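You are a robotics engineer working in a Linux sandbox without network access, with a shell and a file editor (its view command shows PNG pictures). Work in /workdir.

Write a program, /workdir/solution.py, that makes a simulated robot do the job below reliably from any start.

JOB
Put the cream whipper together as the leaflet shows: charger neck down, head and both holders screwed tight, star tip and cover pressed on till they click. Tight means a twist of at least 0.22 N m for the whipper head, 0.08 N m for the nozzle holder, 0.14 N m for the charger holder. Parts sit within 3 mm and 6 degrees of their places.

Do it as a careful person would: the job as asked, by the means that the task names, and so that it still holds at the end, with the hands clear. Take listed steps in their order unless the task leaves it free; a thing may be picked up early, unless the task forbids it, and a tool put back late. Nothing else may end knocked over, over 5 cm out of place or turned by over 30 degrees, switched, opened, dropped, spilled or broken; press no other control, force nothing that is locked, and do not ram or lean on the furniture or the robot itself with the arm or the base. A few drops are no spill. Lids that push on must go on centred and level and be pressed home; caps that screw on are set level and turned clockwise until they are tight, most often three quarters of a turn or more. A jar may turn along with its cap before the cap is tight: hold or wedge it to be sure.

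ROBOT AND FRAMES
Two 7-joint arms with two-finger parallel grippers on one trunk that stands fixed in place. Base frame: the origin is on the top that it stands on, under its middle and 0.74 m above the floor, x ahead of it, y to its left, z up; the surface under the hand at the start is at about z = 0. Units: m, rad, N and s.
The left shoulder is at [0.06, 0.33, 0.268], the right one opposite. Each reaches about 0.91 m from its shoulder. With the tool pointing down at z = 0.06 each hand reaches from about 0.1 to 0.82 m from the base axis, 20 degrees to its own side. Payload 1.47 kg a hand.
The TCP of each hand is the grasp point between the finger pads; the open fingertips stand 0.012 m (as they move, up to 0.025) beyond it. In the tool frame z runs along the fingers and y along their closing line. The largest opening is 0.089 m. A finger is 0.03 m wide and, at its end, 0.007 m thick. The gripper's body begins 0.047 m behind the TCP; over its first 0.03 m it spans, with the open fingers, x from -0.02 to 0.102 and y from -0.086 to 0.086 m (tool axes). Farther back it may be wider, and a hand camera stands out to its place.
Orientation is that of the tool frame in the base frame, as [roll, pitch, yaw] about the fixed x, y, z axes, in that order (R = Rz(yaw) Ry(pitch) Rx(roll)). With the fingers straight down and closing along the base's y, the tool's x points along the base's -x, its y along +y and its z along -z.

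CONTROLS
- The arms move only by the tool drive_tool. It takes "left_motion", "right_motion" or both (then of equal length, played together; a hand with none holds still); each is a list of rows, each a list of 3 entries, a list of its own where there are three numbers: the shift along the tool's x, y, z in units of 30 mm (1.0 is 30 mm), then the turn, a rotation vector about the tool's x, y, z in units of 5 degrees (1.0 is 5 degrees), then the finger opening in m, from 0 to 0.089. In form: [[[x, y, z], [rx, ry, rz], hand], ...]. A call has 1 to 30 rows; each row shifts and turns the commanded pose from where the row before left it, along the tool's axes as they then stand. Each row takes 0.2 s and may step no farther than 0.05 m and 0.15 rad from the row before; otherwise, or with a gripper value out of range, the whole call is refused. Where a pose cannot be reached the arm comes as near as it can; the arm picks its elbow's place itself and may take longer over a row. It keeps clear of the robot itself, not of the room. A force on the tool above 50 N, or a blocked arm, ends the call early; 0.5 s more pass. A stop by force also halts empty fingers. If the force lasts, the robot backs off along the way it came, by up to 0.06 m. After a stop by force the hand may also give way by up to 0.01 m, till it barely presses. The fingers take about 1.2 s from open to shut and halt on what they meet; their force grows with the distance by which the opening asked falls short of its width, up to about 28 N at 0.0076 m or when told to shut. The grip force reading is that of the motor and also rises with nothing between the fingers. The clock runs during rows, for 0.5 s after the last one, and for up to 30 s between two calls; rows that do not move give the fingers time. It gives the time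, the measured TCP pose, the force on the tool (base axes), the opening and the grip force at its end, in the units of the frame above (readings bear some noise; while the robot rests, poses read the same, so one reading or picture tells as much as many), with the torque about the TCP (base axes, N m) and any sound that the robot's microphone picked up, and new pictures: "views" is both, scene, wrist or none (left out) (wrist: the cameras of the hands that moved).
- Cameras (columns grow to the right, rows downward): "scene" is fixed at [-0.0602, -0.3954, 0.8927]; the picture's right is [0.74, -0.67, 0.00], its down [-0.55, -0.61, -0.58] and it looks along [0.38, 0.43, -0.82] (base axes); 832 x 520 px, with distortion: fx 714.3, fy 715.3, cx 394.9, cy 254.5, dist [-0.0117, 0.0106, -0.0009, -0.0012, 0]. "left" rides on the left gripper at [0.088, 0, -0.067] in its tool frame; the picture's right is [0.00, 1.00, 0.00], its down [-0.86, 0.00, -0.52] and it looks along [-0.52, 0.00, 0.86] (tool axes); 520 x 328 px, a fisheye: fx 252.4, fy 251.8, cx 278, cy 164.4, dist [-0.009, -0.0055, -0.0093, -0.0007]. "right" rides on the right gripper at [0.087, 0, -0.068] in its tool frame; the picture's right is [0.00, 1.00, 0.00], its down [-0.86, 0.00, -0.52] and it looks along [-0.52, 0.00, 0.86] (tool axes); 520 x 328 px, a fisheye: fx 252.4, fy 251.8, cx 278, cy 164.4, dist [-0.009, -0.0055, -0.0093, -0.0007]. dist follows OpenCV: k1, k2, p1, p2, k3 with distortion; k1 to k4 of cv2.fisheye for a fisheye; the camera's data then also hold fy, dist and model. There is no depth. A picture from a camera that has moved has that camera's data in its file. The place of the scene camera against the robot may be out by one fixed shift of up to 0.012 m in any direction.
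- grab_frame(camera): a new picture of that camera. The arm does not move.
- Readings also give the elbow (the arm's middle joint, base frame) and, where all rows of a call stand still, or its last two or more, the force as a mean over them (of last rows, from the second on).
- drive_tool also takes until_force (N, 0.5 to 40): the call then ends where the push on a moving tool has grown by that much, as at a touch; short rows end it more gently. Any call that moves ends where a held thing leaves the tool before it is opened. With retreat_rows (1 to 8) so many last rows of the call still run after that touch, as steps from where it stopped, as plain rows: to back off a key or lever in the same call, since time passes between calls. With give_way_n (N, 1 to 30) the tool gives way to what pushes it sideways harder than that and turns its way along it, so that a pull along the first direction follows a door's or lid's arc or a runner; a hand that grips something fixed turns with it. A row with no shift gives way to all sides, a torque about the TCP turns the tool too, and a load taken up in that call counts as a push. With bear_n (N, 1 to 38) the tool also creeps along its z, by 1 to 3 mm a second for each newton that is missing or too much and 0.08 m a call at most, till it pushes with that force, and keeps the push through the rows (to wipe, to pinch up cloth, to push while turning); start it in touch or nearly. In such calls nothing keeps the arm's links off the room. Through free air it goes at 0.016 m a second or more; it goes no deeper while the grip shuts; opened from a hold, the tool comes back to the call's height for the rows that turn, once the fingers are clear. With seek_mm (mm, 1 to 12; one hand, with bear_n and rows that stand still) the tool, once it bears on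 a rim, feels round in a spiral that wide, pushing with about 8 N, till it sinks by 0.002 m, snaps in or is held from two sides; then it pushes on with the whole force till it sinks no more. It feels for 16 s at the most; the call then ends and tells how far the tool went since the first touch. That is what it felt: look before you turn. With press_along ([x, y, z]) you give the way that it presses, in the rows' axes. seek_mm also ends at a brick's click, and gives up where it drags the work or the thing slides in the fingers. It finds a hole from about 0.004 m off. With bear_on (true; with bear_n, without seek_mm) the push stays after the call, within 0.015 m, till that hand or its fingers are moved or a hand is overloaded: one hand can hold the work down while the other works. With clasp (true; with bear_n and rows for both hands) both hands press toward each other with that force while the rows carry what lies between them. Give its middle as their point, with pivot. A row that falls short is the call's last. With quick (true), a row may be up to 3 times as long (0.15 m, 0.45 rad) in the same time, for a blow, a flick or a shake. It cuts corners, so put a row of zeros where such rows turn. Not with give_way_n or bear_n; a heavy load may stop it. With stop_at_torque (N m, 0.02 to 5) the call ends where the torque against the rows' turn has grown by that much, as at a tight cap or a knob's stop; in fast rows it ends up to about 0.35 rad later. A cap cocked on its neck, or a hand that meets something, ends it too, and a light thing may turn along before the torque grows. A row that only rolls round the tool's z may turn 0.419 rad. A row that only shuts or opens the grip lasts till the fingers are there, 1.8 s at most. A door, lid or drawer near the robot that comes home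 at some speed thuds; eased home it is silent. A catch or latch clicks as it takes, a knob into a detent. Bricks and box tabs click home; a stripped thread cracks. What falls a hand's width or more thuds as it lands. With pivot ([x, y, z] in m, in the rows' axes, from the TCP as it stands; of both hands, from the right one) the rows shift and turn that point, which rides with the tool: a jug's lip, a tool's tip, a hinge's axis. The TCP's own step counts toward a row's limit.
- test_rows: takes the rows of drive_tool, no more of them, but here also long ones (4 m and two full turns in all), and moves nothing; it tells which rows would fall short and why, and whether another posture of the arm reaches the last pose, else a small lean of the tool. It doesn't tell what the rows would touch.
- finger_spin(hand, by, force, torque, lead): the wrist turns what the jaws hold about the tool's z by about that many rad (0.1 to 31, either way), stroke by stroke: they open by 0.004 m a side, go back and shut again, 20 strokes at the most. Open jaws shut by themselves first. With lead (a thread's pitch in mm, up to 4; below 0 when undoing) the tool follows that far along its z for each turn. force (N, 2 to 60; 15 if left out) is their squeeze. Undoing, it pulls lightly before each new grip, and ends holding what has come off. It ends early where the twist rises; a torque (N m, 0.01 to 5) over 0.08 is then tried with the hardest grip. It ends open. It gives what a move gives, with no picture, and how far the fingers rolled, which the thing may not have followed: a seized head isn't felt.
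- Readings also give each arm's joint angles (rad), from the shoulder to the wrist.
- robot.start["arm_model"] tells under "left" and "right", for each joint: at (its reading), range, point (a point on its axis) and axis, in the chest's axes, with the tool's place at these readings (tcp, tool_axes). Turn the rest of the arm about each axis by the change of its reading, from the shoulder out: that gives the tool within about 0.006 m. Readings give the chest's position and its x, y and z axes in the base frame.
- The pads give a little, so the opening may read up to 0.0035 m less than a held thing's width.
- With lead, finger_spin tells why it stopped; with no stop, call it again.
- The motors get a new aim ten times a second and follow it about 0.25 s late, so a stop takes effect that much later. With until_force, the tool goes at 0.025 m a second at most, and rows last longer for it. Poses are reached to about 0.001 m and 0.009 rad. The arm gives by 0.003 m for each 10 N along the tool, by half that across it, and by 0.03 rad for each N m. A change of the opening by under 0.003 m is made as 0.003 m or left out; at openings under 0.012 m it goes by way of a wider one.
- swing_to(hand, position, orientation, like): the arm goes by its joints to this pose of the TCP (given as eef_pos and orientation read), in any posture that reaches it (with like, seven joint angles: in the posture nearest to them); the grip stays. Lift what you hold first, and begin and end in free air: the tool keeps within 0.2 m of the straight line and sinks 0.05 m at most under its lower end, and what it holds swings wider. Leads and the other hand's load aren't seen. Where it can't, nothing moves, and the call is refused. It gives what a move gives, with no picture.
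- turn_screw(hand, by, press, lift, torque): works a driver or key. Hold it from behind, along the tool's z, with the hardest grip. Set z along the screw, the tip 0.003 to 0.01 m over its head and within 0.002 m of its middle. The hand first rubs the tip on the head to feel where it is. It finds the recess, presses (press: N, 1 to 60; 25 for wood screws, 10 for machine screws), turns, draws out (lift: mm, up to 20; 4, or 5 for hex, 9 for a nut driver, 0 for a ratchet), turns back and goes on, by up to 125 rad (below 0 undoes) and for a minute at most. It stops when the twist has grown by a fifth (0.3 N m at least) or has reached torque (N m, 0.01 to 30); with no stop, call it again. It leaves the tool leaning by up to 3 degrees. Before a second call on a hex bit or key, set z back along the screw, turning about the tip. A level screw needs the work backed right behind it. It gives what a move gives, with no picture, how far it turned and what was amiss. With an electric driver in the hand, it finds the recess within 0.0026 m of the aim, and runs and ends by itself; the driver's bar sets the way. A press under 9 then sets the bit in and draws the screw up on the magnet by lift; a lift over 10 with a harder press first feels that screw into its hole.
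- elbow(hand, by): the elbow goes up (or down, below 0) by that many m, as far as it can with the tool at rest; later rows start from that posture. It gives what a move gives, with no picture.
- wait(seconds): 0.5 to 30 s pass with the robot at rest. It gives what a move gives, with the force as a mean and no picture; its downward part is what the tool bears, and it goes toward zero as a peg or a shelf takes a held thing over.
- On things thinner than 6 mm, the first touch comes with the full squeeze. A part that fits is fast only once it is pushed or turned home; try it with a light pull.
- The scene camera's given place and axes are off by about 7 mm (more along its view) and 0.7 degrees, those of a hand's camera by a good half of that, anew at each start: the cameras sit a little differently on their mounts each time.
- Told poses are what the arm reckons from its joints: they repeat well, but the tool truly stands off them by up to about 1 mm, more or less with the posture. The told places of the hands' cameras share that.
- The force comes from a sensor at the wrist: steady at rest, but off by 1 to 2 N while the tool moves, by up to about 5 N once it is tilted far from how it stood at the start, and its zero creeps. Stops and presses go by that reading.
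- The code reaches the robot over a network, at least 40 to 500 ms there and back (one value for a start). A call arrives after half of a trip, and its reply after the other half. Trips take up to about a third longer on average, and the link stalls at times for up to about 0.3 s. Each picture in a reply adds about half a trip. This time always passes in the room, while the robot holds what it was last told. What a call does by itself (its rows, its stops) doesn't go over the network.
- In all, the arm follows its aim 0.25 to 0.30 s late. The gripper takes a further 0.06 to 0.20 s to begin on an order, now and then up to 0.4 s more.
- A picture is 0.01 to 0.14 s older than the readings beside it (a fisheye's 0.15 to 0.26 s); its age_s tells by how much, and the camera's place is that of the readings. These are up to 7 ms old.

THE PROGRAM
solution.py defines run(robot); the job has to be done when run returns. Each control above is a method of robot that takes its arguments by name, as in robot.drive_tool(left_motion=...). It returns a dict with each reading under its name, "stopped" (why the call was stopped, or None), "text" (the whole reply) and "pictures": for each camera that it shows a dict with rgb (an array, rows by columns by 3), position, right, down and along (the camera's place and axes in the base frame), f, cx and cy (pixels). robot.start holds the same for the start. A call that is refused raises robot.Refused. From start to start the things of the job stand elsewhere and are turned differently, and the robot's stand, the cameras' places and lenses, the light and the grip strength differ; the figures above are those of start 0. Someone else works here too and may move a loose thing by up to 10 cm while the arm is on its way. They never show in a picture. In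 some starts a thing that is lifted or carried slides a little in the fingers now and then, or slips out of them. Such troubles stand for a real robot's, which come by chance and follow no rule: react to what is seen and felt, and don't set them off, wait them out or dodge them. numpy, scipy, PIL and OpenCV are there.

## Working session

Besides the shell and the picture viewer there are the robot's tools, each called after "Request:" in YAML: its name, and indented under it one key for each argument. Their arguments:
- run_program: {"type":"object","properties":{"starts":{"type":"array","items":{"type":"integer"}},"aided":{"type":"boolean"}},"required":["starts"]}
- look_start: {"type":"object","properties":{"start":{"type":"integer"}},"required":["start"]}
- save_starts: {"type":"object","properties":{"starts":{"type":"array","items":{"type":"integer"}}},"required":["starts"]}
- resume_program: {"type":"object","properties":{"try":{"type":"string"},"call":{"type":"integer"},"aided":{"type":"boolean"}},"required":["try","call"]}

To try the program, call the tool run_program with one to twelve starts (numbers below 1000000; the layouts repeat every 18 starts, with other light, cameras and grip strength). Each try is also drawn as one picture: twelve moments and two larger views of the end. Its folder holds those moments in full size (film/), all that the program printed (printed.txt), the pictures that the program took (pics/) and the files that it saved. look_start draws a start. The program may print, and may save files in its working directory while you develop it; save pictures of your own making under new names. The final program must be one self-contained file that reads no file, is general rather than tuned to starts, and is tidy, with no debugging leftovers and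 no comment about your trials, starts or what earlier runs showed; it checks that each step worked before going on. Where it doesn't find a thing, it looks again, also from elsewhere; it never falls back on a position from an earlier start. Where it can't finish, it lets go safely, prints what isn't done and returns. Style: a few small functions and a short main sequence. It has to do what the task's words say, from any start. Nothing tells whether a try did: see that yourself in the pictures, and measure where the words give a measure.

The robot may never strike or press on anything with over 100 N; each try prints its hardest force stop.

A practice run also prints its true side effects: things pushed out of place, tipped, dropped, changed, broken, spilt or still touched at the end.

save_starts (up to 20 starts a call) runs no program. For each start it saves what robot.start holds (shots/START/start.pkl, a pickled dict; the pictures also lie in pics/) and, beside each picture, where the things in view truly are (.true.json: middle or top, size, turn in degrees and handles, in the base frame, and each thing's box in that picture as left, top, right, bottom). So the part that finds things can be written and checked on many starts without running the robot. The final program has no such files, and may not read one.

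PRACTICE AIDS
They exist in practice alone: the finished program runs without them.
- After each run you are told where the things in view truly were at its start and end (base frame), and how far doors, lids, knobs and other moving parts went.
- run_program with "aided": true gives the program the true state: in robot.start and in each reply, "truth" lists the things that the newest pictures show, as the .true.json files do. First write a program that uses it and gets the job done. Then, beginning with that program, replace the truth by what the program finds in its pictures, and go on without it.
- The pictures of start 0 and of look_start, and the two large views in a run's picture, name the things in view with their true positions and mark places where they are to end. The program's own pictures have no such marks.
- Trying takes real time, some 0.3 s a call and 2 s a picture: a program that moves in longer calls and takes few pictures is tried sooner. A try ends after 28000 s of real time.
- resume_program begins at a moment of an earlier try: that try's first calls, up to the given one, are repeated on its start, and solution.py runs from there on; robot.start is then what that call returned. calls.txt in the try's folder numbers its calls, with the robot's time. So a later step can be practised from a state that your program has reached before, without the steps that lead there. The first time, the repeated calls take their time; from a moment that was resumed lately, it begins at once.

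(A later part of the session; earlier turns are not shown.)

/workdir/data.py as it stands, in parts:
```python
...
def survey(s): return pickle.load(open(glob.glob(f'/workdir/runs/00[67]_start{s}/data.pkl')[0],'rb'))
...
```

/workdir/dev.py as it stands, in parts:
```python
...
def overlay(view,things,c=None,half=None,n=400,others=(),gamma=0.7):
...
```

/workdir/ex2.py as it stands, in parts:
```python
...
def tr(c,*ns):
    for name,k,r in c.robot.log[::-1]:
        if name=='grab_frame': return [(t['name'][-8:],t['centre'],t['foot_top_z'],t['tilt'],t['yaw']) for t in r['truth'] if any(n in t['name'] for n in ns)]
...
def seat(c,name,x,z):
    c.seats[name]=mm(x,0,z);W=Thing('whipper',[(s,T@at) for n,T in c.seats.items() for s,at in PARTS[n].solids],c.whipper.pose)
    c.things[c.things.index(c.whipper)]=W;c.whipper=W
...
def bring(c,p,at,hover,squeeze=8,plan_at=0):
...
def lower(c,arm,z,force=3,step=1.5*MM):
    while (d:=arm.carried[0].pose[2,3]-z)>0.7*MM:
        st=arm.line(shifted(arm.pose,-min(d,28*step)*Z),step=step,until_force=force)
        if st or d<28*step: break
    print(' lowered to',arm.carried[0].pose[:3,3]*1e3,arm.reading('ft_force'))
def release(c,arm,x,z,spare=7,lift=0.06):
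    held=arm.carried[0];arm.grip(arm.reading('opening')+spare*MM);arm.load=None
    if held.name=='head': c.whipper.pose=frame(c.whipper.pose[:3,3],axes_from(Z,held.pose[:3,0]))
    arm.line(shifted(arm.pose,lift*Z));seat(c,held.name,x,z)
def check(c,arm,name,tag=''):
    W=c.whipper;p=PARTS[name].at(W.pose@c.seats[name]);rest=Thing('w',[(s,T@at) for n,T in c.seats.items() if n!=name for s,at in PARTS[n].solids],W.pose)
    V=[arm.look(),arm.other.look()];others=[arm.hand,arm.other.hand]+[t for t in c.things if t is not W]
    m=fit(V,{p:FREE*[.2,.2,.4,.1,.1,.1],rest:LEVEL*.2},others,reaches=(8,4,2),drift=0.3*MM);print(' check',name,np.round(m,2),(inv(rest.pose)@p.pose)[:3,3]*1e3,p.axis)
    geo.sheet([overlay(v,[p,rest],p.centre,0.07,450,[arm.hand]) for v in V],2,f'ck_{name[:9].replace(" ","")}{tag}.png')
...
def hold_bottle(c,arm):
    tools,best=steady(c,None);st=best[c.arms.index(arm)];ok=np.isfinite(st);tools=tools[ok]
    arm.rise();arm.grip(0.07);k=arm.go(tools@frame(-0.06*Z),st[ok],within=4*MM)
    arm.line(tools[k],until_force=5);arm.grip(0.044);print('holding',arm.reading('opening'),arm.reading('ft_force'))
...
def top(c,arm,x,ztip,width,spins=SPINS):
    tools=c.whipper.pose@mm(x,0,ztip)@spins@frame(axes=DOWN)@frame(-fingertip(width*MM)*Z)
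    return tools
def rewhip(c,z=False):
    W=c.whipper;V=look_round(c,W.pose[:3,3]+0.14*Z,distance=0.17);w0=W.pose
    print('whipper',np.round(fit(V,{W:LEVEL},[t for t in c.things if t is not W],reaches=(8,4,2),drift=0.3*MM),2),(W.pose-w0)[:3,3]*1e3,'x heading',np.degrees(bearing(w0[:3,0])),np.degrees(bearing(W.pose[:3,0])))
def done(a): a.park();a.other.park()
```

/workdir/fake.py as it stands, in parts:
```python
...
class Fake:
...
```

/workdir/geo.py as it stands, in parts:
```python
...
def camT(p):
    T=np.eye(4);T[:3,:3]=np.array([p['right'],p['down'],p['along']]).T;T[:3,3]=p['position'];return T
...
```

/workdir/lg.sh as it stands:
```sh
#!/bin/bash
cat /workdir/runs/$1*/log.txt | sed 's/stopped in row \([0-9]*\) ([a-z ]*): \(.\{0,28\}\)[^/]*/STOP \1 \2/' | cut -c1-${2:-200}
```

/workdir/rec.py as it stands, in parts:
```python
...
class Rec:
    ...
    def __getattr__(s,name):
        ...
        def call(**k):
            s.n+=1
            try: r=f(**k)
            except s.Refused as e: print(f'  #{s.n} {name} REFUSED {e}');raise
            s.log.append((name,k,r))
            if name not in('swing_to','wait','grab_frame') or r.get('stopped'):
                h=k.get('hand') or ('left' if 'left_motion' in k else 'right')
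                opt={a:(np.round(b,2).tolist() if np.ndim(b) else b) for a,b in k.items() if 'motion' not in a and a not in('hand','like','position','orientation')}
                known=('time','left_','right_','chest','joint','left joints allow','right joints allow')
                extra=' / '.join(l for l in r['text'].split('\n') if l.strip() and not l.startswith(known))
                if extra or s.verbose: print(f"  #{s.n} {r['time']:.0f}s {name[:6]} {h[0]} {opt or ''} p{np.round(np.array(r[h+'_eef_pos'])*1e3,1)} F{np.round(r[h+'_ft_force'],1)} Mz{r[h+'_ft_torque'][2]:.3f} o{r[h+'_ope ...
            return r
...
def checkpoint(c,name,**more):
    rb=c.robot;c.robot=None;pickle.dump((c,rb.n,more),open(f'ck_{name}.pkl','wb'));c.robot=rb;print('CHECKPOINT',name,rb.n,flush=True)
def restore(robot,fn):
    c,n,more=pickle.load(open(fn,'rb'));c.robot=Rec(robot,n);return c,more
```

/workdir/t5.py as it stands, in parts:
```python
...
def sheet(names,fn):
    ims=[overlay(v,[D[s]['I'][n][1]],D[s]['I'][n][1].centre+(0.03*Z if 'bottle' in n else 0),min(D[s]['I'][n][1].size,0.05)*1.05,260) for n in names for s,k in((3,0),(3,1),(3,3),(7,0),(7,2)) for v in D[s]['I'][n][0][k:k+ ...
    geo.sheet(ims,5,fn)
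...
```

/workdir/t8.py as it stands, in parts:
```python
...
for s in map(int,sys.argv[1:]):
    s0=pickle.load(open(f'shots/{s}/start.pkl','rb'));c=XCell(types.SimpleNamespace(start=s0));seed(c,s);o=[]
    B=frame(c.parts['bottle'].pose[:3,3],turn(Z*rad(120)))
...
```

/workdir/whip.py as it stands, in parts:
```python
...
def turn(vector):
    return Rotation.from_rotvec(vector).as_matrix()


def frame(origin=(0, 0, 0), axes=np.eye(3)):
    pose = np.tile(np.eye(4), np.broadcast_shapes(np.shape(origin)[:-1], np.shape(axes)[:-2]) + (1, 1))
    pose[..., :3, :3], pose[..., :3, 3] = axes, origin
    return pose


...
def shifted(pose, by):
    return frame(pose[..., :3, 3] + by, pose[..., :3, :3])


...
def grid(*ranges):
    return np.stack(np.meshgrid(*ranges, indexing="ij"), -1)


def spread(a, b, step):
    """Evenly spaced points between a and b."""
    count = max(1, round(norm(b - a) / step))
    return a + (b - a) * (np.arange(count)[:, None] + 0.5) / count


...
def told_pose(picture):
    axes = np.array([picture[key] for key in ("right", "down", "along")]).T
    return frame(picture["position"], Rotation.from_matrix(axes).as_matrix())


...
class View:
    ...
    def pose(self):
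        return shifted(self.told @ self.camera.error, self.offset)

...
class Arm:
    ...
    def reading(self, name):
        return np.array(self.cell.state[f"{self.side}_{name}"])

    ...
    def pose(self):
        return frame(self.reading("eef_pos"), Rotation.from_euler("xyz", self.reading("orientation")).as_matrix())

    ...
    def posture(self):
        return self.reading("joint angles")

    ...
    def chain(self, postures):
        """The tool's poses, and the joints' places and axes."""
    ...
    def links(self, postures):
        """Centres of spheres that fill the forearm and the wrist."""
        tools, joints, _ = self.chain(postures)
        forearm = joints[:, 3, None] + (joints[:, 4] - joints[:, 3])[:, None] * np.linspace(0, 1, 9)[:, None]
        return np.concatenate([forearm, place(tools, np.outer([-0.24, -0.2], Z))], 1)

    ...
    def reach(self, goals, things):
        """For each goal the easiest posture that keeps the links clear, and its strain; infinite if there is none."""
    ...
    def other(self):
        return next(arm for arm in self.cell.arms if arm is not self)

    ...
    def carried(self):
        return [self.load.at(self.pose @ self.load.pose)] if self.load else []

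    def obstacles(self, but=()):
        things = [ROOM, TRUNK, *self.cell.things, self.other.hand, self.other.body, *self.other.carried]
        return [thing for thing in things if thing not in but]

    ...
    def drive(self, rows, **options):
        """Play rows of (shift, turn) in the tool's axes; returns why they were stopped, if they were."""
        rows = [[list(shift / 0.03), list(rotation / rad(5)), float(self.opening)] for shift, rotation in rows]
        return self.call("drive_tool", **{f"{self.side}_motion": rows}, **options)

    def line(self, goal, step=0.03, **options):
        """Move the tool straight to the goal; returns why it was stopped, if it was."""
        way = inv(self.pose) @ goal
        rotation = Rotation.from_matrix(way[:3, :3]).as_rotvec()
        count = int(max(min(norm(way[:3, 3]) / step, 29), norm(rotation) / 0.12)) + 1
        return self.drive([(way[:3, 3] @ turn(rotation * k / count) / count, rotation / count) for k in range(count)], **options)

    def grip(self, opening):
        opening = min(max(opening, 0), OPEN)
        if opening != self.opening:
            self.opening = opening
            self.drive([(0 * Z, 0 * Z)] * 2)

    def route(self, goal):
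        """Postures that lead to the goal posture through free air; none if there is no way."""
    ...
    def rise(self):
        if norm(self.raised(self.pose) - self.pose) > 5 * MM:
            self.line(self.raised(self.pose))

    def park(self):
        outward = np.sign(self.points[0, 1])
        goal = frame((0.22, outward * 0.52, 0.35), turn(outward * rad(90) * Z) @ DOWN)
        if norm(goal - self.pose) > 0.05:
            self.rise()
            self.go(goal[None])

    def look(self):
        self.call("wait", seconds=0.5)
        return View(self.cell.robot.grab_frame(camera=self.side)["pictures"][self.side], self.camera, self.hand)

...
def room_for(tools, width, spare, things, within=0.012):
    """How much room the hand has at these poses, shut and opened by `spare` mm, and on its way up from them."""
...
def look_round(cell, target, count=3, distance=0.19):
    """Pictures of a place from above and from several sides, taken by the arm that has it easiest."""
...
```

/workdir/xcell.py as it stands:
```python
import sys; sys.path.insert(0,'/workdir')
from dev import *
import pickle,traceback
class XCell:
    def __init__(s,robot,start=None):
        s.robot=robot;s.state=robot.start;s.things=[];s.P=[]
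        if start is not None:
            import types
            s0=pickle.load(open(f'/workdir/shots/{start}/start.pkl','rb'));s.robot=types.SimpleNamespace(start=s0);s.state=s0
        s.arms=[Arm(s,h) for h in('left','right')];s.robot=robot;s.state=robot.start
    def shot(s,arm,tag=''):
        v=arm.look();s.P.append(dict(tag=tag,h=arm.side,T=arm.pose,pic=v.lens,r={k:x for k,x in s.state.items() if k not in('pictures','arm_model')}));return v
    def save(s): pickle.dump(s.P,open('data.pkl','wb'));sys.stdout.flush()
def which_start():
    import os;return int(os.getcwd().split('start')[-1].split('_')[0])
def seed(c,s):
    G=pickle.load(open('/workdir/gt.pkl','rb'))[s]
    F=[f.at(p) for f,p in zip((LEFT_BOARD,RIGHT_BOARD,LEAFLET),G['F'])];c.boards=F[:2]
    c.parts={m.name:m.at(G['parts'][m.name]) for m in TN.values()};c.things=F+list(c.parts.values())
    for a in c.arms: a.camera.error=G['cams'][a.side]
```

```bash
cd /workdir; cat >> ex2.py <<'EOF'
def strokes(c,R,x,ztip,width,stop,spare=11,lift=0.0,n=8,step=15):
    L=R.other;W=c.whipper;tot=0;R.rise();R.grip((width+spare)*MM)
    T=top(c,R,x,ztip,width);ok=room_for(T,width+2,spare,[W,L.hand],0.01)>1.5*MM;T=T[ok];print('spins free',ok.sum())
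    q,st=R.reach(T,R.obstacles());k=R.go(shifted(T,0.05*Z),q[:,6],within=0.004)
    V=[L.look(),R.look()];w0=W.pose;print('fit',fit(V,{W:LEVEL*[.2,.2,0,0,0,.3]},[L.hand,R.hand],reaches=(8,4,2),drift=0.3*MM),(W.pose-w0)[:3,3]*1e3)
    R.line(top(c,R,x,ztip,width)[ok][k],until_force=5);vb=c.robot.verbose
    for i in range(n):
        R.grip(0);print(' gripped',R.reading('opening'),R.reading('ft_force'),R.reading('ft_torque'),'z',R.pose[2,3]);log=[];a=0
        while R.posture[6]<2.5:
            st=R.call('drive_tool',**{R.side+'_motion':[[[0,0,0],[0,0,step/20],0]]*4},bear_n=3,stop_at_torque=stop);a+=step
            log.append(R.reading('ft_torque')[2])
            if st or log[-1]>stop: break
        tot+=a;L.look();print(' stroke',a,'total',tot,'Mz',(np.array(log)*100).astype(int).tolist(),'z',R.pose[2,3],R.reading('ft_force'),tr(c,'holder','bottle'))
        if st or log[-1]>stop: return
        R.grip((width+spare)*MM);back=R.posture[6]+2.7;m=int(back/0.4)+1;R.drive([(0*Z,-back/m*Z)]*m)
def tighten(c,R,goal,n=14):
    log=[]
    for k in range(n):
        R.drive([(0*Z,rad(1)*Z)]*2);log.append(R.reading('ft_torque')[2])
        if log[-1]>goal: break
    R.call('wait',seconds=1);print('tighten',log,R.reading('ft_torque'));R.other.look();print(tr(c,'holder','bottle','head'))
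EOF
sed -i 's/if extra or s.verbose: print/if (extra and s.verbose is not None) or s.verbose: print/' rec.py
cat > solution.py <<'EOF'
import sys; sys.path.insert(0,'/workdir')
from ex2 import *
def run(robot):
    sys.stdout=open('log.txt','w');c,m=restore(robot,'/workdir/runs/030_start1/ck_nozzle.pkl');c.robot.verbose=False;L,R=c.arms;P=c.parts
    try:
        c.whipper.pose[2,3]=0;seat(c,'piston',NOZZLE_PORT,140);seat(c,'nozzle holder',NOZZLE_PORT,160)
        hold_bottle(c,L);strokes(c,R,NOZZLE_PORT,173,22.4,0.08);tighten(c,R,0.16)
        R.grip(0.034);R.line(shifted(R.pose,0.06*Z));L.grip(0.07);L.line(L.pose@frame(-0.06*Z));done(R);seat(c,'nozzle holder',NOZZLE_PORT,tr(c,'nozzle')[0][2][0]*1e3);c.whipper.pose[2,3]=0;rewhip(c)
        checkpoint(c,'nozzled')
        a=bring(c,P['charger'],mm(CHARGER_PORT,0,150),0.02);lower(c,a,0.12,step=MM);a.other.look();print(tr(c,'cream','bottle'));release(c,a,CHARGER_PORT,a.carried[0].pose[2,3]*1e3);check(c,a,'charger');print(tr(c,'cream','bottle'));done(a)
        checkpoint(c,'charger')
    except Exception: traceback.print_exc(file=sys.stdout)
    sys.stdout.flush()
EOF
```

```text
(no output)
```

Request:
resume_program:
  try: "030_start1"
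  call: 587
  aided: true

```text
start 1: the program ran to its end; ended at 775 s after 7 calls; force stops 0; side effects: cw bottle is still touched; picture: runs/031_start1/film.png
truly, at the start (base frame, m): whipper bottle middle [0.321, 0.056, 0.059], turned -78.0 degrees; grip sleeve middle [0.474, 0.204, 0.032], turned -178.0 degrees; measuring tube middle [0.224, 0.198, 0.034], turned 117.0 degrees; gasket middle [0.42, 0.294, 0.022], turned 85.0 degrees; valve piston middle [0.235, -0.183, 0.028], turned -86.0 degrees; cream charger middle [0.234, -0.277, 0.033], turned 122.0 degrees; whipper head middle [0.376, 0.217, 0.038], turned 98.0 degrees; nozzle holder middle [0.474, -0.107, 0.021], turned 138.0 degrees; charger holder middle [0.301, -0.212, 0.024], turned -171.0 degrees; star tip middle [0.403, -0.074, 0.017], turned -108.0 degrees; tip cover middle [0.465, -0.249, 0.019], turned -97.0 degrees; drying board middle [0.347, -0.159, 0.019], turned -89.0 degrees; leaflet middle [0.63, 0.03, 0.133], turned -90.0 degrees; drying board middle [0.361, 0.248, 0.012], turned -95.0 degrees
truly, at the end (base frame, m): whipper bottle middle [0.322, 0.054, 0.059], turned -75.0 degrees; grip sleeve middle [0.322, 0.053, 0.034], turned 154.0 degrees; cream charger middle [0.234, -0.277, 0.033], turned 122.0 degrees; whipper head middle [0.312, 0.056, 0.135], turned 75.0 degrees; nozzle holder middle [0.318, 0.037, 0.179], turned -54.0 degrees; charger holder middle [0.3, -0.21, 0.024], turned 97.0 degrees; star tip middle [0.403, -0.074, 0.017], turned -108.0 degrees; tip cover middle [0.462, -0.249, 0.019], turned 177.0 degrees; drying board middle [0.361, 0.248, 0.012], turned -95.0 degrees; drying board middle [0.347, -0.159, 0.019], turned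 -89.0 degrees; leaflet middle [0.63, 0.03, 0.133], turned -90.0 degrees
```

```bash
cd /workdir; ./lg.sh 031 330
```

```text
steady left 44 3.736658744255123 [0.87 0.03 0.07 0.01] [-0.02 -0.03  1.  ]
steady right 10 3.9577016326173924 [5.41 0.17 0.07 0.01] [-0.11  0.13  0.98]
holding 0.0507 [1.1 0.9 0.7]
spins free 0
Traceback (most recent call last):
  File "solution.py", line 7, in run
    hold_bottle(c,L);strokes(c,R,NOZZLE_PORT,173,22.4,0.08);tighten(c,R,0.16)
                     ~~~~~~~^^^^^^^^^^^^^^^^^^^^^^^^^^^^^^^
  File "/workdir/ex2.py", line 85, in strokes
    q,st=R.reach(T,R.obstacles());k=R.go(shifted(T,0.05*Z),q[:,6],within=0.004)
         ~~~~~~~^^^^^^^^^^^^^^^^^
  File "/workdir/whip.py", line 528, in reach
    best = strain.reshape(len(goals), -1).argmin(1) + len(seeds) * np.arange(len(goals))
           ~~~~~~~~~~~~~~^^^^^^^^^^^^^^^^
ValueError: cannot reshape array of size 0 into shape (0,newaxis)
```

```bash
cd /workdir; sed -i 's/room_for(T,width+2,spare,\[W,L.hand\]/room_for(T,width+4,spare-4,[W,L.hand]/' ex2.py
```

```text
(no output)
```

Request:
resume_program:
  try: "030_start1"
  call: 587
  aided: true

```text
start 1: the program ran to its end; ended at 1048 s after 201 calls; force stops 0; side effects: none; picture: runs/032_start1/film.png
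truly, at the start (base frame, m): whipper bottle middle [0.321, 0.056, 0.059], turned -78.0 degrees; grip sleeve middle [0.474, 0.204, 0.032], turned -178.0 degrees; measuring tube middle [0.224, 0.198, 0.034], turned 117.0 degrees; gasket middle [0.42, 0.294, 0.022], turned 85.0 degrees; valve piston middle [0.235, -0.183, 0.028], turned -86.0 degrees; cream charger middle [0.234, -0.277, 0.033], turned 122.0 degrees; whipper head middle [0.376, 0.217, 0.038], turned 98.0 degrees; nozzle holder middle [0.474, -0.107, 0.021], turned 138.0 degrees; charger holder middle [0.301, -0.212, 0.024], turned -171.0 degrees; star tip middle [0.403, -0.074, 0.017], turned -108.0 degrees; tip cover middle [0.465, -0.249, 0.019], turned -97.0 degrees; drying board middle [0.347, -0.159, 0.019], turned -89.0 degrees; leaflet middle [0.63, 0.03, 0.133], turned -90.0 degrees; drying board middle [0.361, 0.248, 0.012], turned -95.0 degrees
truly, at the end (base frame, m): whipper bottle middle [0.322, 0.053, 0.059], turned -75.0 degrees; grip sleeve middle [0.322, 0.053, 0.034], turned 154.0 degrees; cream charger middle [0.327, 0.067, 0.172], turned 152.0 degrees; whipper head middle [0.313, 0.056, 0.135], turned 74.0 degrees; nozzle holder middle [0.317, 0.037, 0.173], turned -55.0 degrees; charger holder middle [0.3, -0.21, 0.024], turned 97.0 degrees; star tip middle [0.403, -0.074, 0.017], turned -108.0 degrees; tip cover middle [0.462, -0.249, 0.019], turned 177.0 degrees
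```

```bash
cd /workdir; ./lg.sh 032 330
```

```text
steady left 44 3.736658744255123 [0.87 0.03 0.07 0.01] [-0.02 -0.03  1.  ]
steady right 10 3.9577016326173924 [5.41 0.17 0.07 0.01] [-0.11  0.13  0.98]
holding 0.0512 [1.5 0.8 0.8]
spins free 24
fit [np.float64(0.486116287211864)] [0.38 0.28 0.  ]
 gripped 0.0229 [-0.6 -2.5  1.1] [-0.08 -0.05  0.01] z 0.1988
 stroke 300 total 300 Mz [4, 4, 2, 2, 3, 4, 3, 4, 3, 0, 2, 2, 4, 4, 4, 2, 4, 4, 3, 3] z 0.1968 [-1.5 -3.5  1.5] [('r bottle', [0.323, 0.054, 0.059], [0.0, 0.118], 0, -75.0), ('e holder', [0.318, 0.038, 0.178], [0.159, 0.197], 0, 8.0), ('r holder', [0.3, -0.21, 0.024], [0.007, 0.042], 90, 97.0)]
 gripped 0.0229 [ 0.9 -1.7  0.6] [-0.07 -0.06  0.01] z 0.1965
 stroke 300 total 600 Mz [3, 3, 4, 3, 4, 4, 3, 3, 3, 4, 5, 4, 4, 3, 3, 4, 4, 5, 4, 3] z 0.1948 [-0.2 -0.7  2.9] [('r bottle', [0.323, 0.054, 0.059], [0.0, 0.118], 0, -75.0), ('e holder', [0.318, 0.037, 0.176], [0.157, 0.195], 0, 68.0), ('r holder', [0.3, -0.21, 0.024], [0.007, 0.042], 90, 97.0)]
 gripped 0.0229 [ 0.5 -2.1  0.9] [-0.05 -0.02  0.01] z 0.1944
 stroke 300 total 900 Mz [3, 4, 4, 3, 4, 3, 4, 4, 4, 4, 4, 4, 4, 3, 3, 4, 3, 2, 3, 3] z 0.1928 [-0.3 -2.   0.9] [('r bottle', [0.323, 0.054, 0.059], [0.0, 0.118], 0, -75.0), ('e holder', [0.318, 0.037, 0.174], [0.155, 0.193], 0, 127.0), ('r holder', [0.3, -0.21, 0.024], [0.007, 0.042], 90, 97.0)]
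 gripped 0.0229 [ 1.  -2.1  0.7] [-0.1  -0.05  0.01] z 0.1919
 stroke 165 total 1065 Mz [4, 3, 4, 4, 3, 3, 4, 4, 3, 2, 10] z 0.191 [-0.6 -2.8  1.6] [('r bottle', [0.322, 0.054, 0.059], [0.0, 0.118], 0, -75.0), ('e holder', [0.318, 0.038, 0.173], [0.154, 0.192], 0, -37.0), ('r holder', [0.3, -0.21, 0.024], [0.007, 0.042], 90, 97.0)]
tighten [np.float64(0.1), np.float64(0.1), np.float64(0.11), np.float64(0.11), np.float64(0.13), np.float64(0.09), np.float64(0.14), np.float64(0.12), np.float64(0.14), np.float64(0.16), np.float64(0.15), np.float64(0.13), np.float64(0.21)] [-0.07  0.    0.16]
[('r bottle', [0.322, 0.054, 0.059], [0.0, 0.118], 0, -75.0), ('per head', [0.313, 0.057, 0.136], [0.107, 0.164], 0, 73.0), ('e holder', [0.318, 0.037, 0.173], [0.154, 0.192], 0, -55.0), ('r holder', [0.3, -0.21, 0.024], [0.007, 0.042], 90, 97.0)]
whipper [0.55] [-0.06 -0.01  0.  ] x heading 74.84790240662544 73.23955342875563
CHECKPOINT nozzled 727
charger refit [0.67] [2.5  0.07 0.  ] [0. 0. 1.]
grasp left (np.float64(17.6), np.float64(33.6)) [ 0.   0.  40.7] [ 0.  0. -1.]
 align charger [0.58 0.53] held moved [ 0.41 -0.63  0.3 ] W [-0.29 -0.66  0.4 ] err [-0.13 -0.82 -0.51] rot [-1.13 -0.18  0.  ]
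 align charger [0.65 0.54] held moved [ 0.01 -0.11  0.06] W [-0.04 -0.04  0.12] err [-0.49  0.24 -0.28] rot [-0.16  0.17  0.  ]
 align charger [0.62 0.54] held moved [-0.25 -0.24  0.02] W [-0.04 -0.02 -0.02] err [-0.45 -0.04  0.88] rot [-0.69  0.26  0.  ]
  #775 1028s drive_ l {'until_force': 3} p[326.   69.  205.2] F[0.1 1.8 0. ] Mz-0.020 o17.9 g19 j7 1.76 STOP 3 the force on the tool change
 lowered to [326.25  66.64 140.94] [0.1 1.8 0. ]
[('r bottle', [0.322, 0.053, 0.059], [0.0, 0.119], 0, -75.0), (' charger', [0.326, 0.067, 0.173], [0.14, 0.206], 2, 152.0)]
 check charger [0.64 0.53] [ 15.01  -0.26 140.45] [0. 0. 1.]
[('r bottle', [0.322, 0.053, 0.059], [0.0, 0.118], 0, -75.0), (' charger', [0.327, 0.067, 0.172], [0.14, 0.205], 0, 152.0)]
CHECKPOINT charger 788
```

```bash
cd /workdir; sed -i "s/print('tighten',log,/print('tighten',np.array(log),/" ex2.py; cat > solution.py <<'EOF'
import sys; sys.path.insert(0,'/workdir')
from ex2 import *
def run(robot):
    sys.stdout=open('log.txt','w');c,m=restore(robot,'/workdir/runs/032_start1/ck_charger.pkl');c.robot.verbose=False;L,R=c.arms;P=c.parts
    try:
        c.whipper.pose[2,3]=0;seat(c,'charger',CHARGER_PORT,140)
        a=bring(c,P['charger holder'],mm(CHARGER_PORT,0,150),0.06);lower(c,a,0.135,step=MM);a.other.look();print(tr(c,'r holder','bottle'));release(c,a,CHARGER_PORT,a.carried[0].pose[2,3]*1e3);check(c,a,'charger holder');print(tr(c,'r holder','bottle'));done(a)
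        checkpoint(c,'chset');z=tr(c,'r holder')[0][2][0]*1e3;seat(c,'charger holder',CHARGER_PORT,z);c.whipper.pose[2,3]=0
        hold_bottle(c,L);strokes(c,R,CHARGER_PORT,z+52,29.8,0.11);checkpoint(c,'chsnug');tighten(c,R,0.25,25)
        R.grip(0.042);R.line(shifted(R.pose,0.06*Z));L.grip(0.07);L.line(L.pose@frame(-0.06*Z));seat(c,'charger holder',CHARGER_PORT,tr(c,'r holder')[0][2][0]*1e3);done(R);c.whipper.pose[2,3]=0;rewhip(c)
        checkpoint(c,'chtight')
        a=bring(c,P['star tip'],mm(NOZZLE_PORT,0,184),0.013);lower(c,a,0.175,step=MM);a.other.look();print(tr(c,'star','bottle'))
        checkpoint(c,'tipon',side=a.side)
    except Exception: traceback.print_exc(file=sys.stdout)
    sys.stdout.flush()
EOF
```

```text
(no output)
```

Request:
resume_program:
  try: "032_start1"
  call: 788
  aided: true

```text
start 1: the program ran to its end; ended at 1373 s after 239 calls; force stops 0; side effects: cw tip is still touched; picture: runs/033_start1/film.png
truly, at the start (base frame, m): whipper bottle middle [0.321, 0.056, 0.059], turned -78.0 degrees; grip sleeve middle [0.474, 0.204, 0.032], turned -178.0 degrees; measuring tube middle [0.224, 0.198, 0.034], turned 117.0 degrees; gasket middle [0.42, 0.294, 0.022], turned 85.0 degrees; valve piston middle [0.235, -0.183, 0.028], turned -86.0 degrees; cream charger middle [0.234, -0.277, 0.033], turned 122.0 degrees; whipper head middle [0.376, 0.217, 0.038], turned 98.0 degrees; nozzle holder middle [0.474, -0.107, 0.021], turned 138.0 degrees; charger holder middle [0.301, -0.212, 0.024], turned -171.0 degrees; star tip middle [0.403, -0.074, 0.017], turned -108.0 degrees; tip cover middle [0.465, -0.249, 0.019], turned -97.0 degrees; drying board middle [0.347, -0.159, 0.019], turned -89.0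 degrees; leaflet middle [0.63, 0.03, 0.133], turned -90.0 degrees; drying board middle [0.361, 0.248, 0.012], turned -95.0 degrees
truly, at the end (base frame, m): whipper bottle middle [0.323, 0.054, 0.059], turned -75.0 degrees; grip sleeve middle [0.323, 0.054, 0.034], turned 155.0 degrees; whipper head middle [0.313, 0.057, 0.135], turned 73.0 degrees; nozzle holder middle [0.317, 0.037, 0.173], turned -56.0 degrees; charger holder middle [0.327, 0.068, 0.182], turned 45.0 degrees; star tip middle [0.317, 0.037, 0.208], turned -147.0 degrees; tip cover middle [0.462, -0.249, 0.019], turned 177.0 degrees; drying board middle [0.347, -0.159, 0.019], turned -89.0 degrees; drying board middle [0.361, 0.248, 0.012], turned -95.0 degrees; leaflet middle [0.63, 0.03, 0.133], turned -90.0 degrees
```

```bash
cd /workdir; ./lg.sh 033 330
```

```text
charger holder refit [0.76] [ 2.4   3.04 -0.17] [-0.99 -0.12  0.02]
grasp left (np.float64(29.8), np.float64(45.8)) [-6.  0. 51.] [-0.97  0.   -0.26]
 align charger holder [0.58 0.49] held moved [-0.83 -0.32  1.22] W [ 0.02 -0.52 -0.24] err [ 1.3   0.31 -1.98] rot [-0.29 -0.89  0.  ]
 align charger holder [0.51 0.49] held moved [0.04 0.15 0.08] W [-0.57  0.04 -0.41] err [-0.43 -0.76 -0.62] rot [ 0.14 -0.35  0.  ]
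 align charger holder [0.59 0.51] held moved [-0.08 -0.43 -0.07] W [0.3  0.3  0.05] err [-0.08  1.03  0.62] rot [ 0.22  0.5  -0.  ]
  #832 1109s drive_ l {'until_force': 3} p[341.7  76.3 210.7] F[0.8 1.  1.5] Mz0.030 o29.9 g22 j7 0.55 STOP 28 the force on the tool change
 lowered to [325.18  66.72 153.97] [0.8 1.  1.5]
[('r bottle', [0.322, 0.053, 0.059], [0.0, 0.119], 1, -74.0), ('r holder', [0.324, 0.066, 0.189], [0.153, 0.224], 1, 41.0)]
 check charger holder [0.54 0.53] [ 15.43  -0.83 153.17] [-0.01  0.02  1.  ]
[('r bottle', [0.322, 0.054, 0.059], [0.0, 0.118], 0, -74.0), ('r holder', [0.326, 0.068, 0.188], [0.153, 0.223], 0, 41.0)]
CHECKPOINT chset 845
steady left 46 3.737199428237827 [0.87 0.03 0.07 0.01] [-0.02 -0.03  1.  ]
steady right 10 3.9601166296544035 [5.41 0.17 0.07 0.01] [-0.11  0.13  0.98]
holding 0.0507 [0.6 1.4 0.9]
spins free 24
fit [np.float64(0.5083342890490424)] [ 0.85  0.7  -0.  ]
 gripped 0.0304 [ 0.3 -0.6  0.7] [ 0.04 -0.03  0.03] z 0.23
 stroke 315 total 315 Mz [4, 5, 5, 5, 5, 5, 5, 5, 3, 5, 4, 4, 5, 4, 5, 5, 5, 4, 5, 4, 3] z 0.2282 [-1.5  0.4  2.8] [('r bottle', [0.323, 0.054, 0.059], [0.0, 0.118], 0, -75.0), ('e holder', [0.318, 0.037, 0.173], [0.154, 0.192], 0, -55.0), ('r holder', [0.327, 0.067, 0.186], [0.151, 0.221], 0, 87.0)]
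 gripped 0.0304 [ 1.5 -1.6  1.1] [-0.06 -0.05  0.  ] z 0.2276
 stroke 300 total 615 Mz [5, 6, 6, 4, 6, 4, 3, 3, 5, 5, 5, 4, 3, 4, 4, 5, 4, 4, 5, 5] z 0.2258 [-1.4 -0.2  2.8] [('r bottle', [0.323, 0.054, 0.059], [0.0, 0.118], 0, -75.0), ('e holder', [0.318, 0.037, 0.173], [0.154, 0.192], 0, -55.0), ('r holder', [0.327, 0.068, 0.185], [0.15, 0.22], 0, 146.0)]
 gripped 0.0299 [ 2.  -1.5  0.4] [ 0.03 -0.07  0.02] z 0.225
 stroke 300 total 915 Mz [5, 5, 4, 5, 4, 5, 3, 5, 5, 2, 3, 4, 5, 4, 4, 4, 4, 3, 4, 5] z 0.2233 [-1.5 -0.5  2.8] [('r bottle', [0.323, 0.054, 0.059], [0.0, 0.118], 0, -75.0), ('e holder', [0.318, 0.037, 0.173], [0.154, 0.192], 0, -55.0), ('r holder', [0.327, 0.068, 0.183], [0.148, 0.218], 0, -154.0)]
 gripped 0.0299 [ 0.8 -1.7  0.7] [ 0.01 -0.08  0.01] z 0.2233
  #946 1270s drive_ r {'bear_n': 3, 'stop_at_torque': 0.11} p[326.3  67.9 222.3] F[ 0.  -1.   1.1] Mz-0.080 o29.9 g28 j7 -0.15 STOP 4 the torque grew by the amoun
 stroke 150 total 1065 Mz [4, 6, 4, 5, 5, 5, 6, 5, 5, -8] z 0.2223 [-0.6 -0.7  0.6] [('r bottle', [0.323, 0.054, 0.059], [0.0, 0.119], 1, -75.0), ('e holder', [0.318, 0.039, 0.174], [0.154, 0.193], 1, -55.0), ('r holder', [0.327, 0.07, 0.182], [0.147, 0.218], 1, 60.0)]
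CHECKPOINT chsnug 948
tighten [0.15 0.17 0.19 0.21 0.22 0.23 0.24 0.26] [ 0.04 -0.1   0.23]
[('r bottle', [0.323, 0.054, 0.059], [0.0, 0.119], 1, -75.0), ('per head', [0.313, 0.058, 0.136], [0.107, 0.165], 1, 72.0), ('e holder', [0.318, 0.039, 0.174], [0.154, 0.193], 1, -56.0), ('r holder', [0.327, 0.069, 0.182], [0.147, 0.217], 1, 44.0)]
whipper [0.56] [-0.25  0.5   0.  ] x heading 74.81476213907587 72.17205901982442
CHECKPOINT chtight 980
star tip refit [0.59] [ 0.22 -0.86  1.09] [-0.94  0.32 -0.12]
grasp right (np.float64(19.2), np.float64(35.2)) [-3.   -0.13 17.  ] [-1.   -0.04 -0.  ]
 align star tip [0.43 0.58] held moved [-1.46  1.55 -0.95] W [ 0.54 -0.73  0.1 ] err [ 2.29 -2.2   1.29] rot [-0.14 -0.27  0.  ]
 align star tip [0.46 0.58] held moved [-0.34  0.15  0.34] W [ 0.03 -0.09  0.06] err [-0.2  -0.38 -0.07] rot [ 0.28  0.22 -0.  ]
 align star tip [0.47 0.57] held moved [-0.15 -0.04  0.03] W [-0.04 -0.02  0.01] err [-0.29 -0.39 -0.08] rot [ 0.2   0.25 -0.  ]
  #1025 1372s drive_ r {'until_force': 3} p[331.1  16.  208.3] F[-2.6 -0.1 -0.4] Mz-0.330 o18.7 g20 j7 -2.62 STOP 10 the force on the tool change
 lowered to [317.31  36.66 190.43] [-2.6 -0.1 -0.4]
[('r bottle', [0.323, 0.054, 0.059], [0.0, 0.118], 0, -75.0), ('star tip', [0.317, 0.037, 0.208], [0.19, 0.226], 0, -147.0)]
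CHECKPOINT tipon 1027
```

```bash
cd /workdir; grep -n "#1025\|#946\|#832" runs/033_start1/log.txt | cut -c1-600; ls runs/033_start1 runs/033_start1/pics | tail -22 | tr '\n' ' '; ls v | tr '\n' ' '
```

```text
6:  #832 1109s drive_ l {'until_force': 3} p[341.7  76.3 210.7] F[0.8 1.  1.5] Mz0.030 o29.9 g22 j7 0.55 stopped in row 28 (left hand): the force on the tool changed by as much as was asked; the commanded pose now lies on the row's line, as far along as the tool got
24:  #946 1270s drive_ r {'bear_n': 3, 'stop_at_torque': 0.11} p[326.3  67.9 222.3] F[ 0.  -1.   1.1] Mz-0.080 o29.9 g28 j7 -0.15 stopped in row 4 (right hand): the torque grew by the amount asked; the commanded pose is now the measured one
36:  #1025 1372s drive_ r {'until_force': 3} p[331.1  16.  208.3] F[-2.6 -0.1 -0.4] Mz-0.330 o18.7 g20 j7 -2.62 stopped in row 10 (right hand): the force on the tool changed by as much as was asked; the commanded pose now lies on the row's line, as far along as the tool got
894_left.json 894_left.png 896_right.json 896_right.png 899_left.json 899_left.png 902_right.json 902_right.png 907_right.json 907_right.png 911_left.json 911_left.png 913_right.json 913_right.png 929_left.json 929_left.png 931_right.json 931_right.png 957_left.json 957_left.png 982_left.json 982_left.png a.png b.png sc0.png sc1.png sc2.png 
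```

View /workdir/runs/033_start1/al_startip.png

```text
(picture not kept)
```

```bash
cd /workdir; for d in runs/007_*; do echo $d $(stat -c %y $d/solution.py | cut -c12-19) $(stat -c %y $d/data.pkl | cut -c12-19) $(stat -c %y $d/film.png | cut -c12-19); done; nproc; free -g | head -2
cat >> ex2.py <<'EOF'
def push(c,a,n=14,limit=33):
    f0=a.reading('ft_force')[2];log=[]
    for k in range(n):
        st=a.drive([(-MM*Z@a.pose[:3,:3],0*Z)]);t=c.state['text'];log.append((a.pose[2,3]*1e3,a.reading('ft_force')[2]-f0))
        if 'click' in t: print('  text:',[l for l in t.split('\n') if 'click' in l],{k:v for k,v in c.state.items() if 'sound' in k})
        if log[-1][1]>limit or st: break
    print('push',np.round(log,1).tolist(),a.reading('ft_force'),st)
EOF
cat > solution.py <<'EOF'
import sys; sys.path.insert(0,'/workdir')
from ex2 import *
def run(robot):
    sys.stdout=open('log.txt','w');c,m=restore(robot,'/workdir/runs/033_start1/ck_tipon.pkl');c.robot.verbose=False;L,R=c.arms;P=c.parts
    try:
        a=R;a.grip(0);push(c,a,18);a.other.look();print(tr(c,'star','bottle'));print(list(c.state))
        a.drive([(2*MM*Z@a.pose[:3,:3],0*Z)]*3);print(a.reading('ft_force'))
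        release(c,a,NOZZLE_PORT,tr(c,'star')[0][2][0]*1e3);check(c,a,'star tip');print(tr(c,'star','bottle'));done(a);c.whipper.pose[2,3]=0
        checkpoint(c,'tip')
        a=bring(c,P['cover'],mm(NOZZLE_PORT,0,196),0.03);lower(c,a,0.185,step=MM);a.other.look();print(tr(c,'cover','bottle'))
        a.grip(0);print('o',a.reading('opening'));push(c,a,18);a.other.look();print(tr(c,'cover','bottle'))
        a.drive([(2*MM*Z@a.pose[:3,:3],0*Z)]*3);print(a.reading('ft_force'))
        release(c,a,NOZZLE_PORT,tr(c,'cover')[0][2][0]*1e3);check(c,a,'cover');print(tr(c,'cover','star','bottle'));done(a);c.whipper.pose[2,3]=0
        checkpoint(c,'cover')
        V=look_round(c,c.whipper.pose[:3,3]+0.18*Z,distance=0.16);geo.sheet([overlay(v,[c.whipper],c.whipper.pose[:3,3]+0.18*Z,0.07,450) for v in V],3,'end.png');done(R)
    except Exception: traceback.print_exc(file=sys.stdout)
    sys.stdout.flush()
EOF
```

```text
runs/007_start10 18:00:15 18:01:20 00:00:00
runs/007_start11 18:00:15 18:01:31 00:00:00
runs/007_start12 17:59:57 18:01:05 00:00:00
runs/007_start13 17:59:57 18:01:05 00:00:00
runs/007_start14 17:59:57 18:01:06 00:00:00
runs/007_start15 18:00:14 18:01:26 00:00:00
runs/007_start16 17:59:58 18:01:18 00:00:00
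runs/007_start17 18:00:30 18:01:50 00:00:00
runs/007_start9 18:00:13 18:01:17 00:00:00
2
               total        used        free      shared  buff/cache   available
Mem:               3           0           3           0           0           3
```

Request:
resume_program:
  try: "033_start1"
  call: 1027
  aided: true

```text
start 1: the program ran to its end; ended at 1428 s after 49 calls; force stops 0; side effects: none; picture: runs/034_start1/film.png
truly, at the start (base frame, m): whipper bottle middle [0.321, 0.056, 0.059], turned -78.0 degrees; grip sleeve middle [0.474, 0.204, 0.032], turned -178.0 degrees; measuring tube middle [0.224, 0.198, 0.034], turned 117.0 degrees; gasket middle [0.42, 0.294, 0.022], turned 85.0 degrees; valve piston middle [0.235, -0.183, 0.028], turned -86.0 degrees; cream charger middle [0.234, -0.277, 0.033], turned 122.0 degrees; whipper head middle [0.376, 0.217, 0.038], turned 98.0 degrees; nozzle holder middle [0.474, -0.107, 0.021], turned 138.0 degrees; charger holder middle [0.301, -0.212, 0.024], turned -171.0 degrees; star tip middle [0.403, -0.074, 0.017], turned -108.0 degrees; tip cover middle [0.465, -0.249, 0.019], turned -97.0 degrees; drying board middle [0.347, -0.159, 0.019], turned -89.0 degrees; leaflet middle [0.63, 0.03, 0.133], turned -90.0 degrees; drying board middle [0.361, 0.248, 0.012], turned -95.0 degrees
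truly, at the end (base frame, m): whipper bottle middle [0.322, 0.055, 0.059], turned -75.0 degrees; grip sleeve middle [0.322, 0.055, 0.034], turned 154.0 degrees; whipper head middle [0.313, 0.058, 0.135], turned 72.0 degrees; nozzle holder middle [0.317, 0.038, 0.173], turned -56.0 degrees; charger holder middle [0.327, 0.069, 0.182], turned 52.0 degrees; star tip middle [0.317, 0.038, 0.202], turned -149.0 degrees; tip cover middle [0.462, -0.249, 0.019], turned 177.0 degrees; leaflet middle [0.63, 0.03, 0.133], turned -90.0 degrees; drying board middle [0.361, 0.248, 0.012], turned -95.0 degrees
```

```bash
cd /workdir; ./lg.sh 034 420
```

```text
  #1038 1382s drive_ r  p[331.3  15.4 202.8] F[-1.6 -3.1  9.3] Mz-0.290 o17.7 g28 j7 -2.64 heard: snap
push [[208.5, 0.0], [208.5, 2.6], [208.1, 4.6], [207.6, 6.9], [206.9, 8.3], [206.7, 9.5], [205.6, 10.6], [205.4, 11.5], [203.9, 9.7], [202.8, 10.0], [202.1, 10.5], [202.0, 12.1], [201.6, 14.1], [201.7, 17.7], [201.5, 19.4], [201.4, 19.8], [200.1, 20.0], [199.5, 20.7]] [-2.6 -6.2 20. ] None
[('r bottle', [0.322, 0.055, 0.059], [0.0, 0.118], 0, -75.0), ('star tip', [0.317, 0.039, 0.202], [0.184, 0.22], 0, -149.0)]
['stopped', 'text', 'time', 'left_eef_pos', 'left_orientation', 'left_ft_force', 'left_mean force', 'left_ft_torque', 'left_opening', 'left_gripper_force', 'left_joint angles', 'left_elbow', 'right_eef_pos', 'right_orientation', 'right_ft_force', 'right_mean force', 'right_ft_torque', 'right_opening', 'right_gripper_force', 'right_joint angles', 'right_elbow', 'chest position', 'chest axes', 'truth', 'pictures']
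[-1.9 -2.5  7.6]
 check star tip [0.52 0.59] [-17.97   0.13 182.94] [ 0.01 -0.01  1.  ]
[('r bottle', [0.322, 0.055, 0.059], [0.0, 0.118], 0, -75.0), ('star tip', [0.317, 0.038, 0.202], [0.184, 0.22], 0, -149.0)]
CHECKPOINT tip 1061
cover refit [0.61] [-1.09  1.51  0.03] [-0.06 -1.    0.  ]
grasp right (np.float64(20.4), np.float64(36.4)) [-0.06 -6.   17.  ] [-0.01 -0.97 -0.26]
  #1076 1428s swing_ l  p[561.2  97.8 377.7] F[-1.3  0.  -0.3] Mz-0.040 o88.9 g0 j7 0.23 the left wrist leant on something, up to 46 N / stops so far: 1 / stopped (left hand): the arm was blocked; the commanded pose is now the measured one
Traceback (most recent call last):
  File "solution.py", line 10, in run
    a=bring(c,P['cover'],mm(NOZZLE_PORT,0,196),0.03);lower(c,a,0.185,step=MM);a.other.look();print(tr(c,'cover','bottle'))
  File "/workdir/ex2.py", line 40, in bring
    else: pick(c,p,*g,squeeze)
          ~~~~^^^^^^^^^^^^^^^^
  File "/workdir/whip.py", line 779, in pick
    arm.other.park()
    ~~~~~~~~~~~~~~^^
  File "/workdir/whip.py", line 638, in park
    self.go(goal[None])
    ~~~~~~~^^^^^^^^^^^^
  File "/workdir/whip.py", line 621, in go
    self.swing(way)
    ~~~~~~~~~~^^^^^
  File "/workdir/whip.py", line 609, in swing
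    raise Trouble(self.cell.state["stopped"])
whip.Trouble: stopped (left hand): the arm was blocked; the commanded pose is now the measured one
```

```bash
cd /workdir; stat -c '%y %n' solution.py runs/034_start1/{solution.py,ck_tip.pkl,log.txt} | cut -c12-19,36-; tail -22 runs/034_start1/calls.txt | cut -c1-330; ls runs/034_start1/film | tr '\n' ' '
```

```text
00:39:19 solution.py
00:39:36 runs/034_start1/solution.py
01:50:33 runs/034_start1/ck_tip.pkl
01:50:55 runs/034_start1/log.txt
1055 1395.3 s grab_frame
1056 1396.7 s swing_to
1057 1398.1 s swing_to
1058 1400.3 s swing_to
1059 1401.8 s swing_to
1060 1404.0 s swing_to
1061 1406.2 s swing_to
1062 1408.4 s swing_to
1063 1409.7 s swing_to
1064 1411.0 s swing_to
1065 1412.3 s swing_to
1066 1413.4 s wait
1067 1413.4 s grab_frame
1068 1417.0 s swing_to
1069 1418.1 s wait
1070 1418.1 s grab_frame
1071 1420.2 s swing_to
1072 1422.1 s swing_to
1073 1423.2 s wait
1074 1423.2 s grab_frame
1075 1425.5 s swing_to
1076 1427.6 s swing_to
00_0s.png 01_48s.png 02_98s.png 03_142s.png 04_223s.png 05_341s.png 06_523s.png 07_679s.png 08_836s.png 09_975s.png 10_1201s.png 11_1428s.png 
```

View /workdir/runs/034_start1/film.png

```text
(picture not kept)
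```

```bash
cd /workdir; grep -n "^1076\|^1075" runs/034_start1/calls.txt; tail -5 runs/034_start1/printed.txt | cut -c1-300; cat > t12.py <<'EOF'
from xcell import *;from fake import *
rb=Fake(1);c=XCell(rb);rb.cell=c;seed(c,1);L=c.arms[0]
import glob
for f in sorted(glob.glob('runs/034_start1/pics/*left.json'),key=lambda f:int(f.split('/')[-1].split('_')[0]))[-3:]:
    j=json.load(open(f));print(f,{k:v for k,v in j.items() if k in('position','right','down','along')})
    T=told_pose(j)@inv(L.camera.told);q,st=L.reach(T[None],[ROOM]);print(T[:3,3],T[:3,2],q,st);print(L.links(q)[0][[0,8,9,10]])
print(L.points,L.axes,L.zero,L.tcp)
EOF
OMP_NUM_THREADS=1 python t12.py
```

```text
1075:1075 1425.5 s swing_to
1076:1076 1427.6 s swing_to
runs/034_start1/pics/1133_left.json {'position': [0.3656, -0.2149, 0.1762], 'right': [0.3282, 0.9447, -0.0007], 'down': [0.8047, -0.2791, 0.524], 'along': [0.4948, -0.1725, -0.8518]}
[ 0.45 -0.24  0.11] [ 0.01 -0.   -1.  ] [[ 0.95  0.93  0.06  1.   -0.05  1.21 -2.47]] [1.2]
[[ 0.21  0.11  0.4 ]
 [ 0.4  -0.18  0.35]
 [ 0.44 -0.24  0.35]
 [ 0.45 -0.24  0.31]]
runs/034_start1/pics/1136_left.json {'position': [0.4457, -0.3503, 0.1768], 'right': [-0.9865, 0.1634, 0.0024], 'down': [0.1404, 0.8397, 0.5245], 'along': [0.0837, 0.5178, -0.8515]}
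[ 0.46 -0.27  0.11] [-0.    0.01 -1.  ] [[ 0.98  1.26  0.03  0.4  -0.03  1.49 -0.75]] [inf]
[[ 0.22  0.09  0.31]
 [ 0.42 -0.2   0.36]
 [ 0.46 -0.27  0.35]
 [ 0.46 -0.27  0.31]]
runs/034_start1/pics/1140_left.json {'position': [0.5582, -0.2147, 0.1769], 'right': [0.3534, -0.9354, -0.0026], 'down': [-0.7974, -0.3026, 0.522], 'along': [-0.4891, -0.1824, -0.8529]}
[ 0.48 -0.24  0.11] [-0.01 -0.   -1.  ] [[ 0.93  1.09  0.04  0.7  -0.03  1.35  1.31]] [1.37]
[[ 0.23  0.1   0.36]
 [ 0.44 -0.18  0.36]
 [ 0.48 -0.24  0.35]
 [ 0.48 -0.24  0.31]]
[[ 0.06  0.33  0.27]
 [ 0.06  0.33  0.27]
 [-0.    0.38  0.55]
 [ 0.04  0.35  0.56]
 [ 0.32  0.14  0.62]
 [ 0.32  0.14  0.62]
 [ 0.38  0.1   0.52]] [[ 0.    0.   -1.  ]
 [ 0.61  0.79  0.  ]
 [ 0.21 -0.16 -0.96]
 [ 0.6   0.8  -0.01]
 [-0.8   0.59  0.07]
 [ 0.6   0.8   0.  ]
 [ 0.   -0.    1.  ]] [ 0.66 -0.27 -0.02  1.91 -0.01  1.5  -2.5 ] [[-1.    0.   -0.    0.38]
 [ 0.    1.    0.    0.1 ]
 [ 0.    0.   -1.    0.37]
 [ 0.    0.    0.    1.  ]]
```

View /workdir/runs/034_start1/film/11_1428s.png

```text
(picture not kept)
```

```bash
cd /workdir; cat > t12.py <<'EOF'
from xcell import *;from fake import *
from rec import *
rb=Fake(1);c=XCell(rb);rb.cell=c;seed(c,1);L=c.arms[0]
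c.arms[1].park();rb.put('left',[0.93,1.09,0.04,0.7,-0.03,1.35,1.31])
goal = frame((0.22, 0.52, 0.35), turn(rad(90) * Z) @ DOWN);q,st=L.reach(goal[None],L.obstacles());way=L.route(q[0]);print(way)
for a,b in itertools.pairwise(way):
    Q=spread(a,b,0.25);T=L.chain(Q)[0];lk=L.links(Q)
    for t,l,qq in zip(T,lk,Q): print(t[:3,3],t[:3,2],l[8],l[9],qq[6].round(2))
ims=[]
for s in (0,1,3,5,7,9,12,16):
    P=survey(s);g=grid(np.linspace(0.9,0.4,125),np.linspace(0.6,-0.6,300));pts=np.dstack([g,0*g[...,0]])
    import pickle;p=pickle.load(open(f'shots/{s}/start.pkl','rb'))['pictures']['scene']
    Cm=geo.camT(p);Xc=(pts-Cm[:3,3])@Cm[:3,:3];uv=(Xc[...,:2]/Xc[...,2:]*[p['f'],p['fy']]+[p['cx'],p['cy']]).astype(np.float32)
    im=cv2.resize(cv2.remap(p['rgb'],uv[...,0],uv[...,1],1),None,fx=2,fy=2)
    for x in (0.6,0.7,0.8): im[int((0.9-x)*500),::4]=(0,255,0)
    cv2.putText(im,str(s),(5,20),0,0.7,(255,255,0));ims.append(im)
geo.sheet(ims,2,'v/a.png')
EOF
OMP_NUM_THREADS=1 python t12.py
```

```text
[[ 0.66 -0.27 -0.02  1.91 -0.01  1.5  -2.5 ]
 [-0.18 -0.88 -0.4   2.32 -0.3   1.66 -2.04]]
[0.39 0.15 0.38] [ 0.01  0.01 -1.  ] [0.32 0.19 0.62] [0.39 0.15 0.62] -2.46
[0.4  0.26 0.38] [ 0.02  0.03 -1.  ] [0.32 0.28 0.63] [0.39 0.25 0.62] -2.36
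[0.37 0.36 0.38] [ 0.01  0.04 -1.  ] [0.29 0.36 0.63] [0.37 0.35 0.62] -2.27
[0.32 0.44 0.37] [ 0.    0.03 -1.  ] [0.24 0.42 0.62] [0.32 0.43 0.61] -2.18
[0.25 0.5  0.36] [-0.    0.01 -1.  ] [0.18 0.47 0.61] [0.26 0.5  0.6 ] -2.08
```

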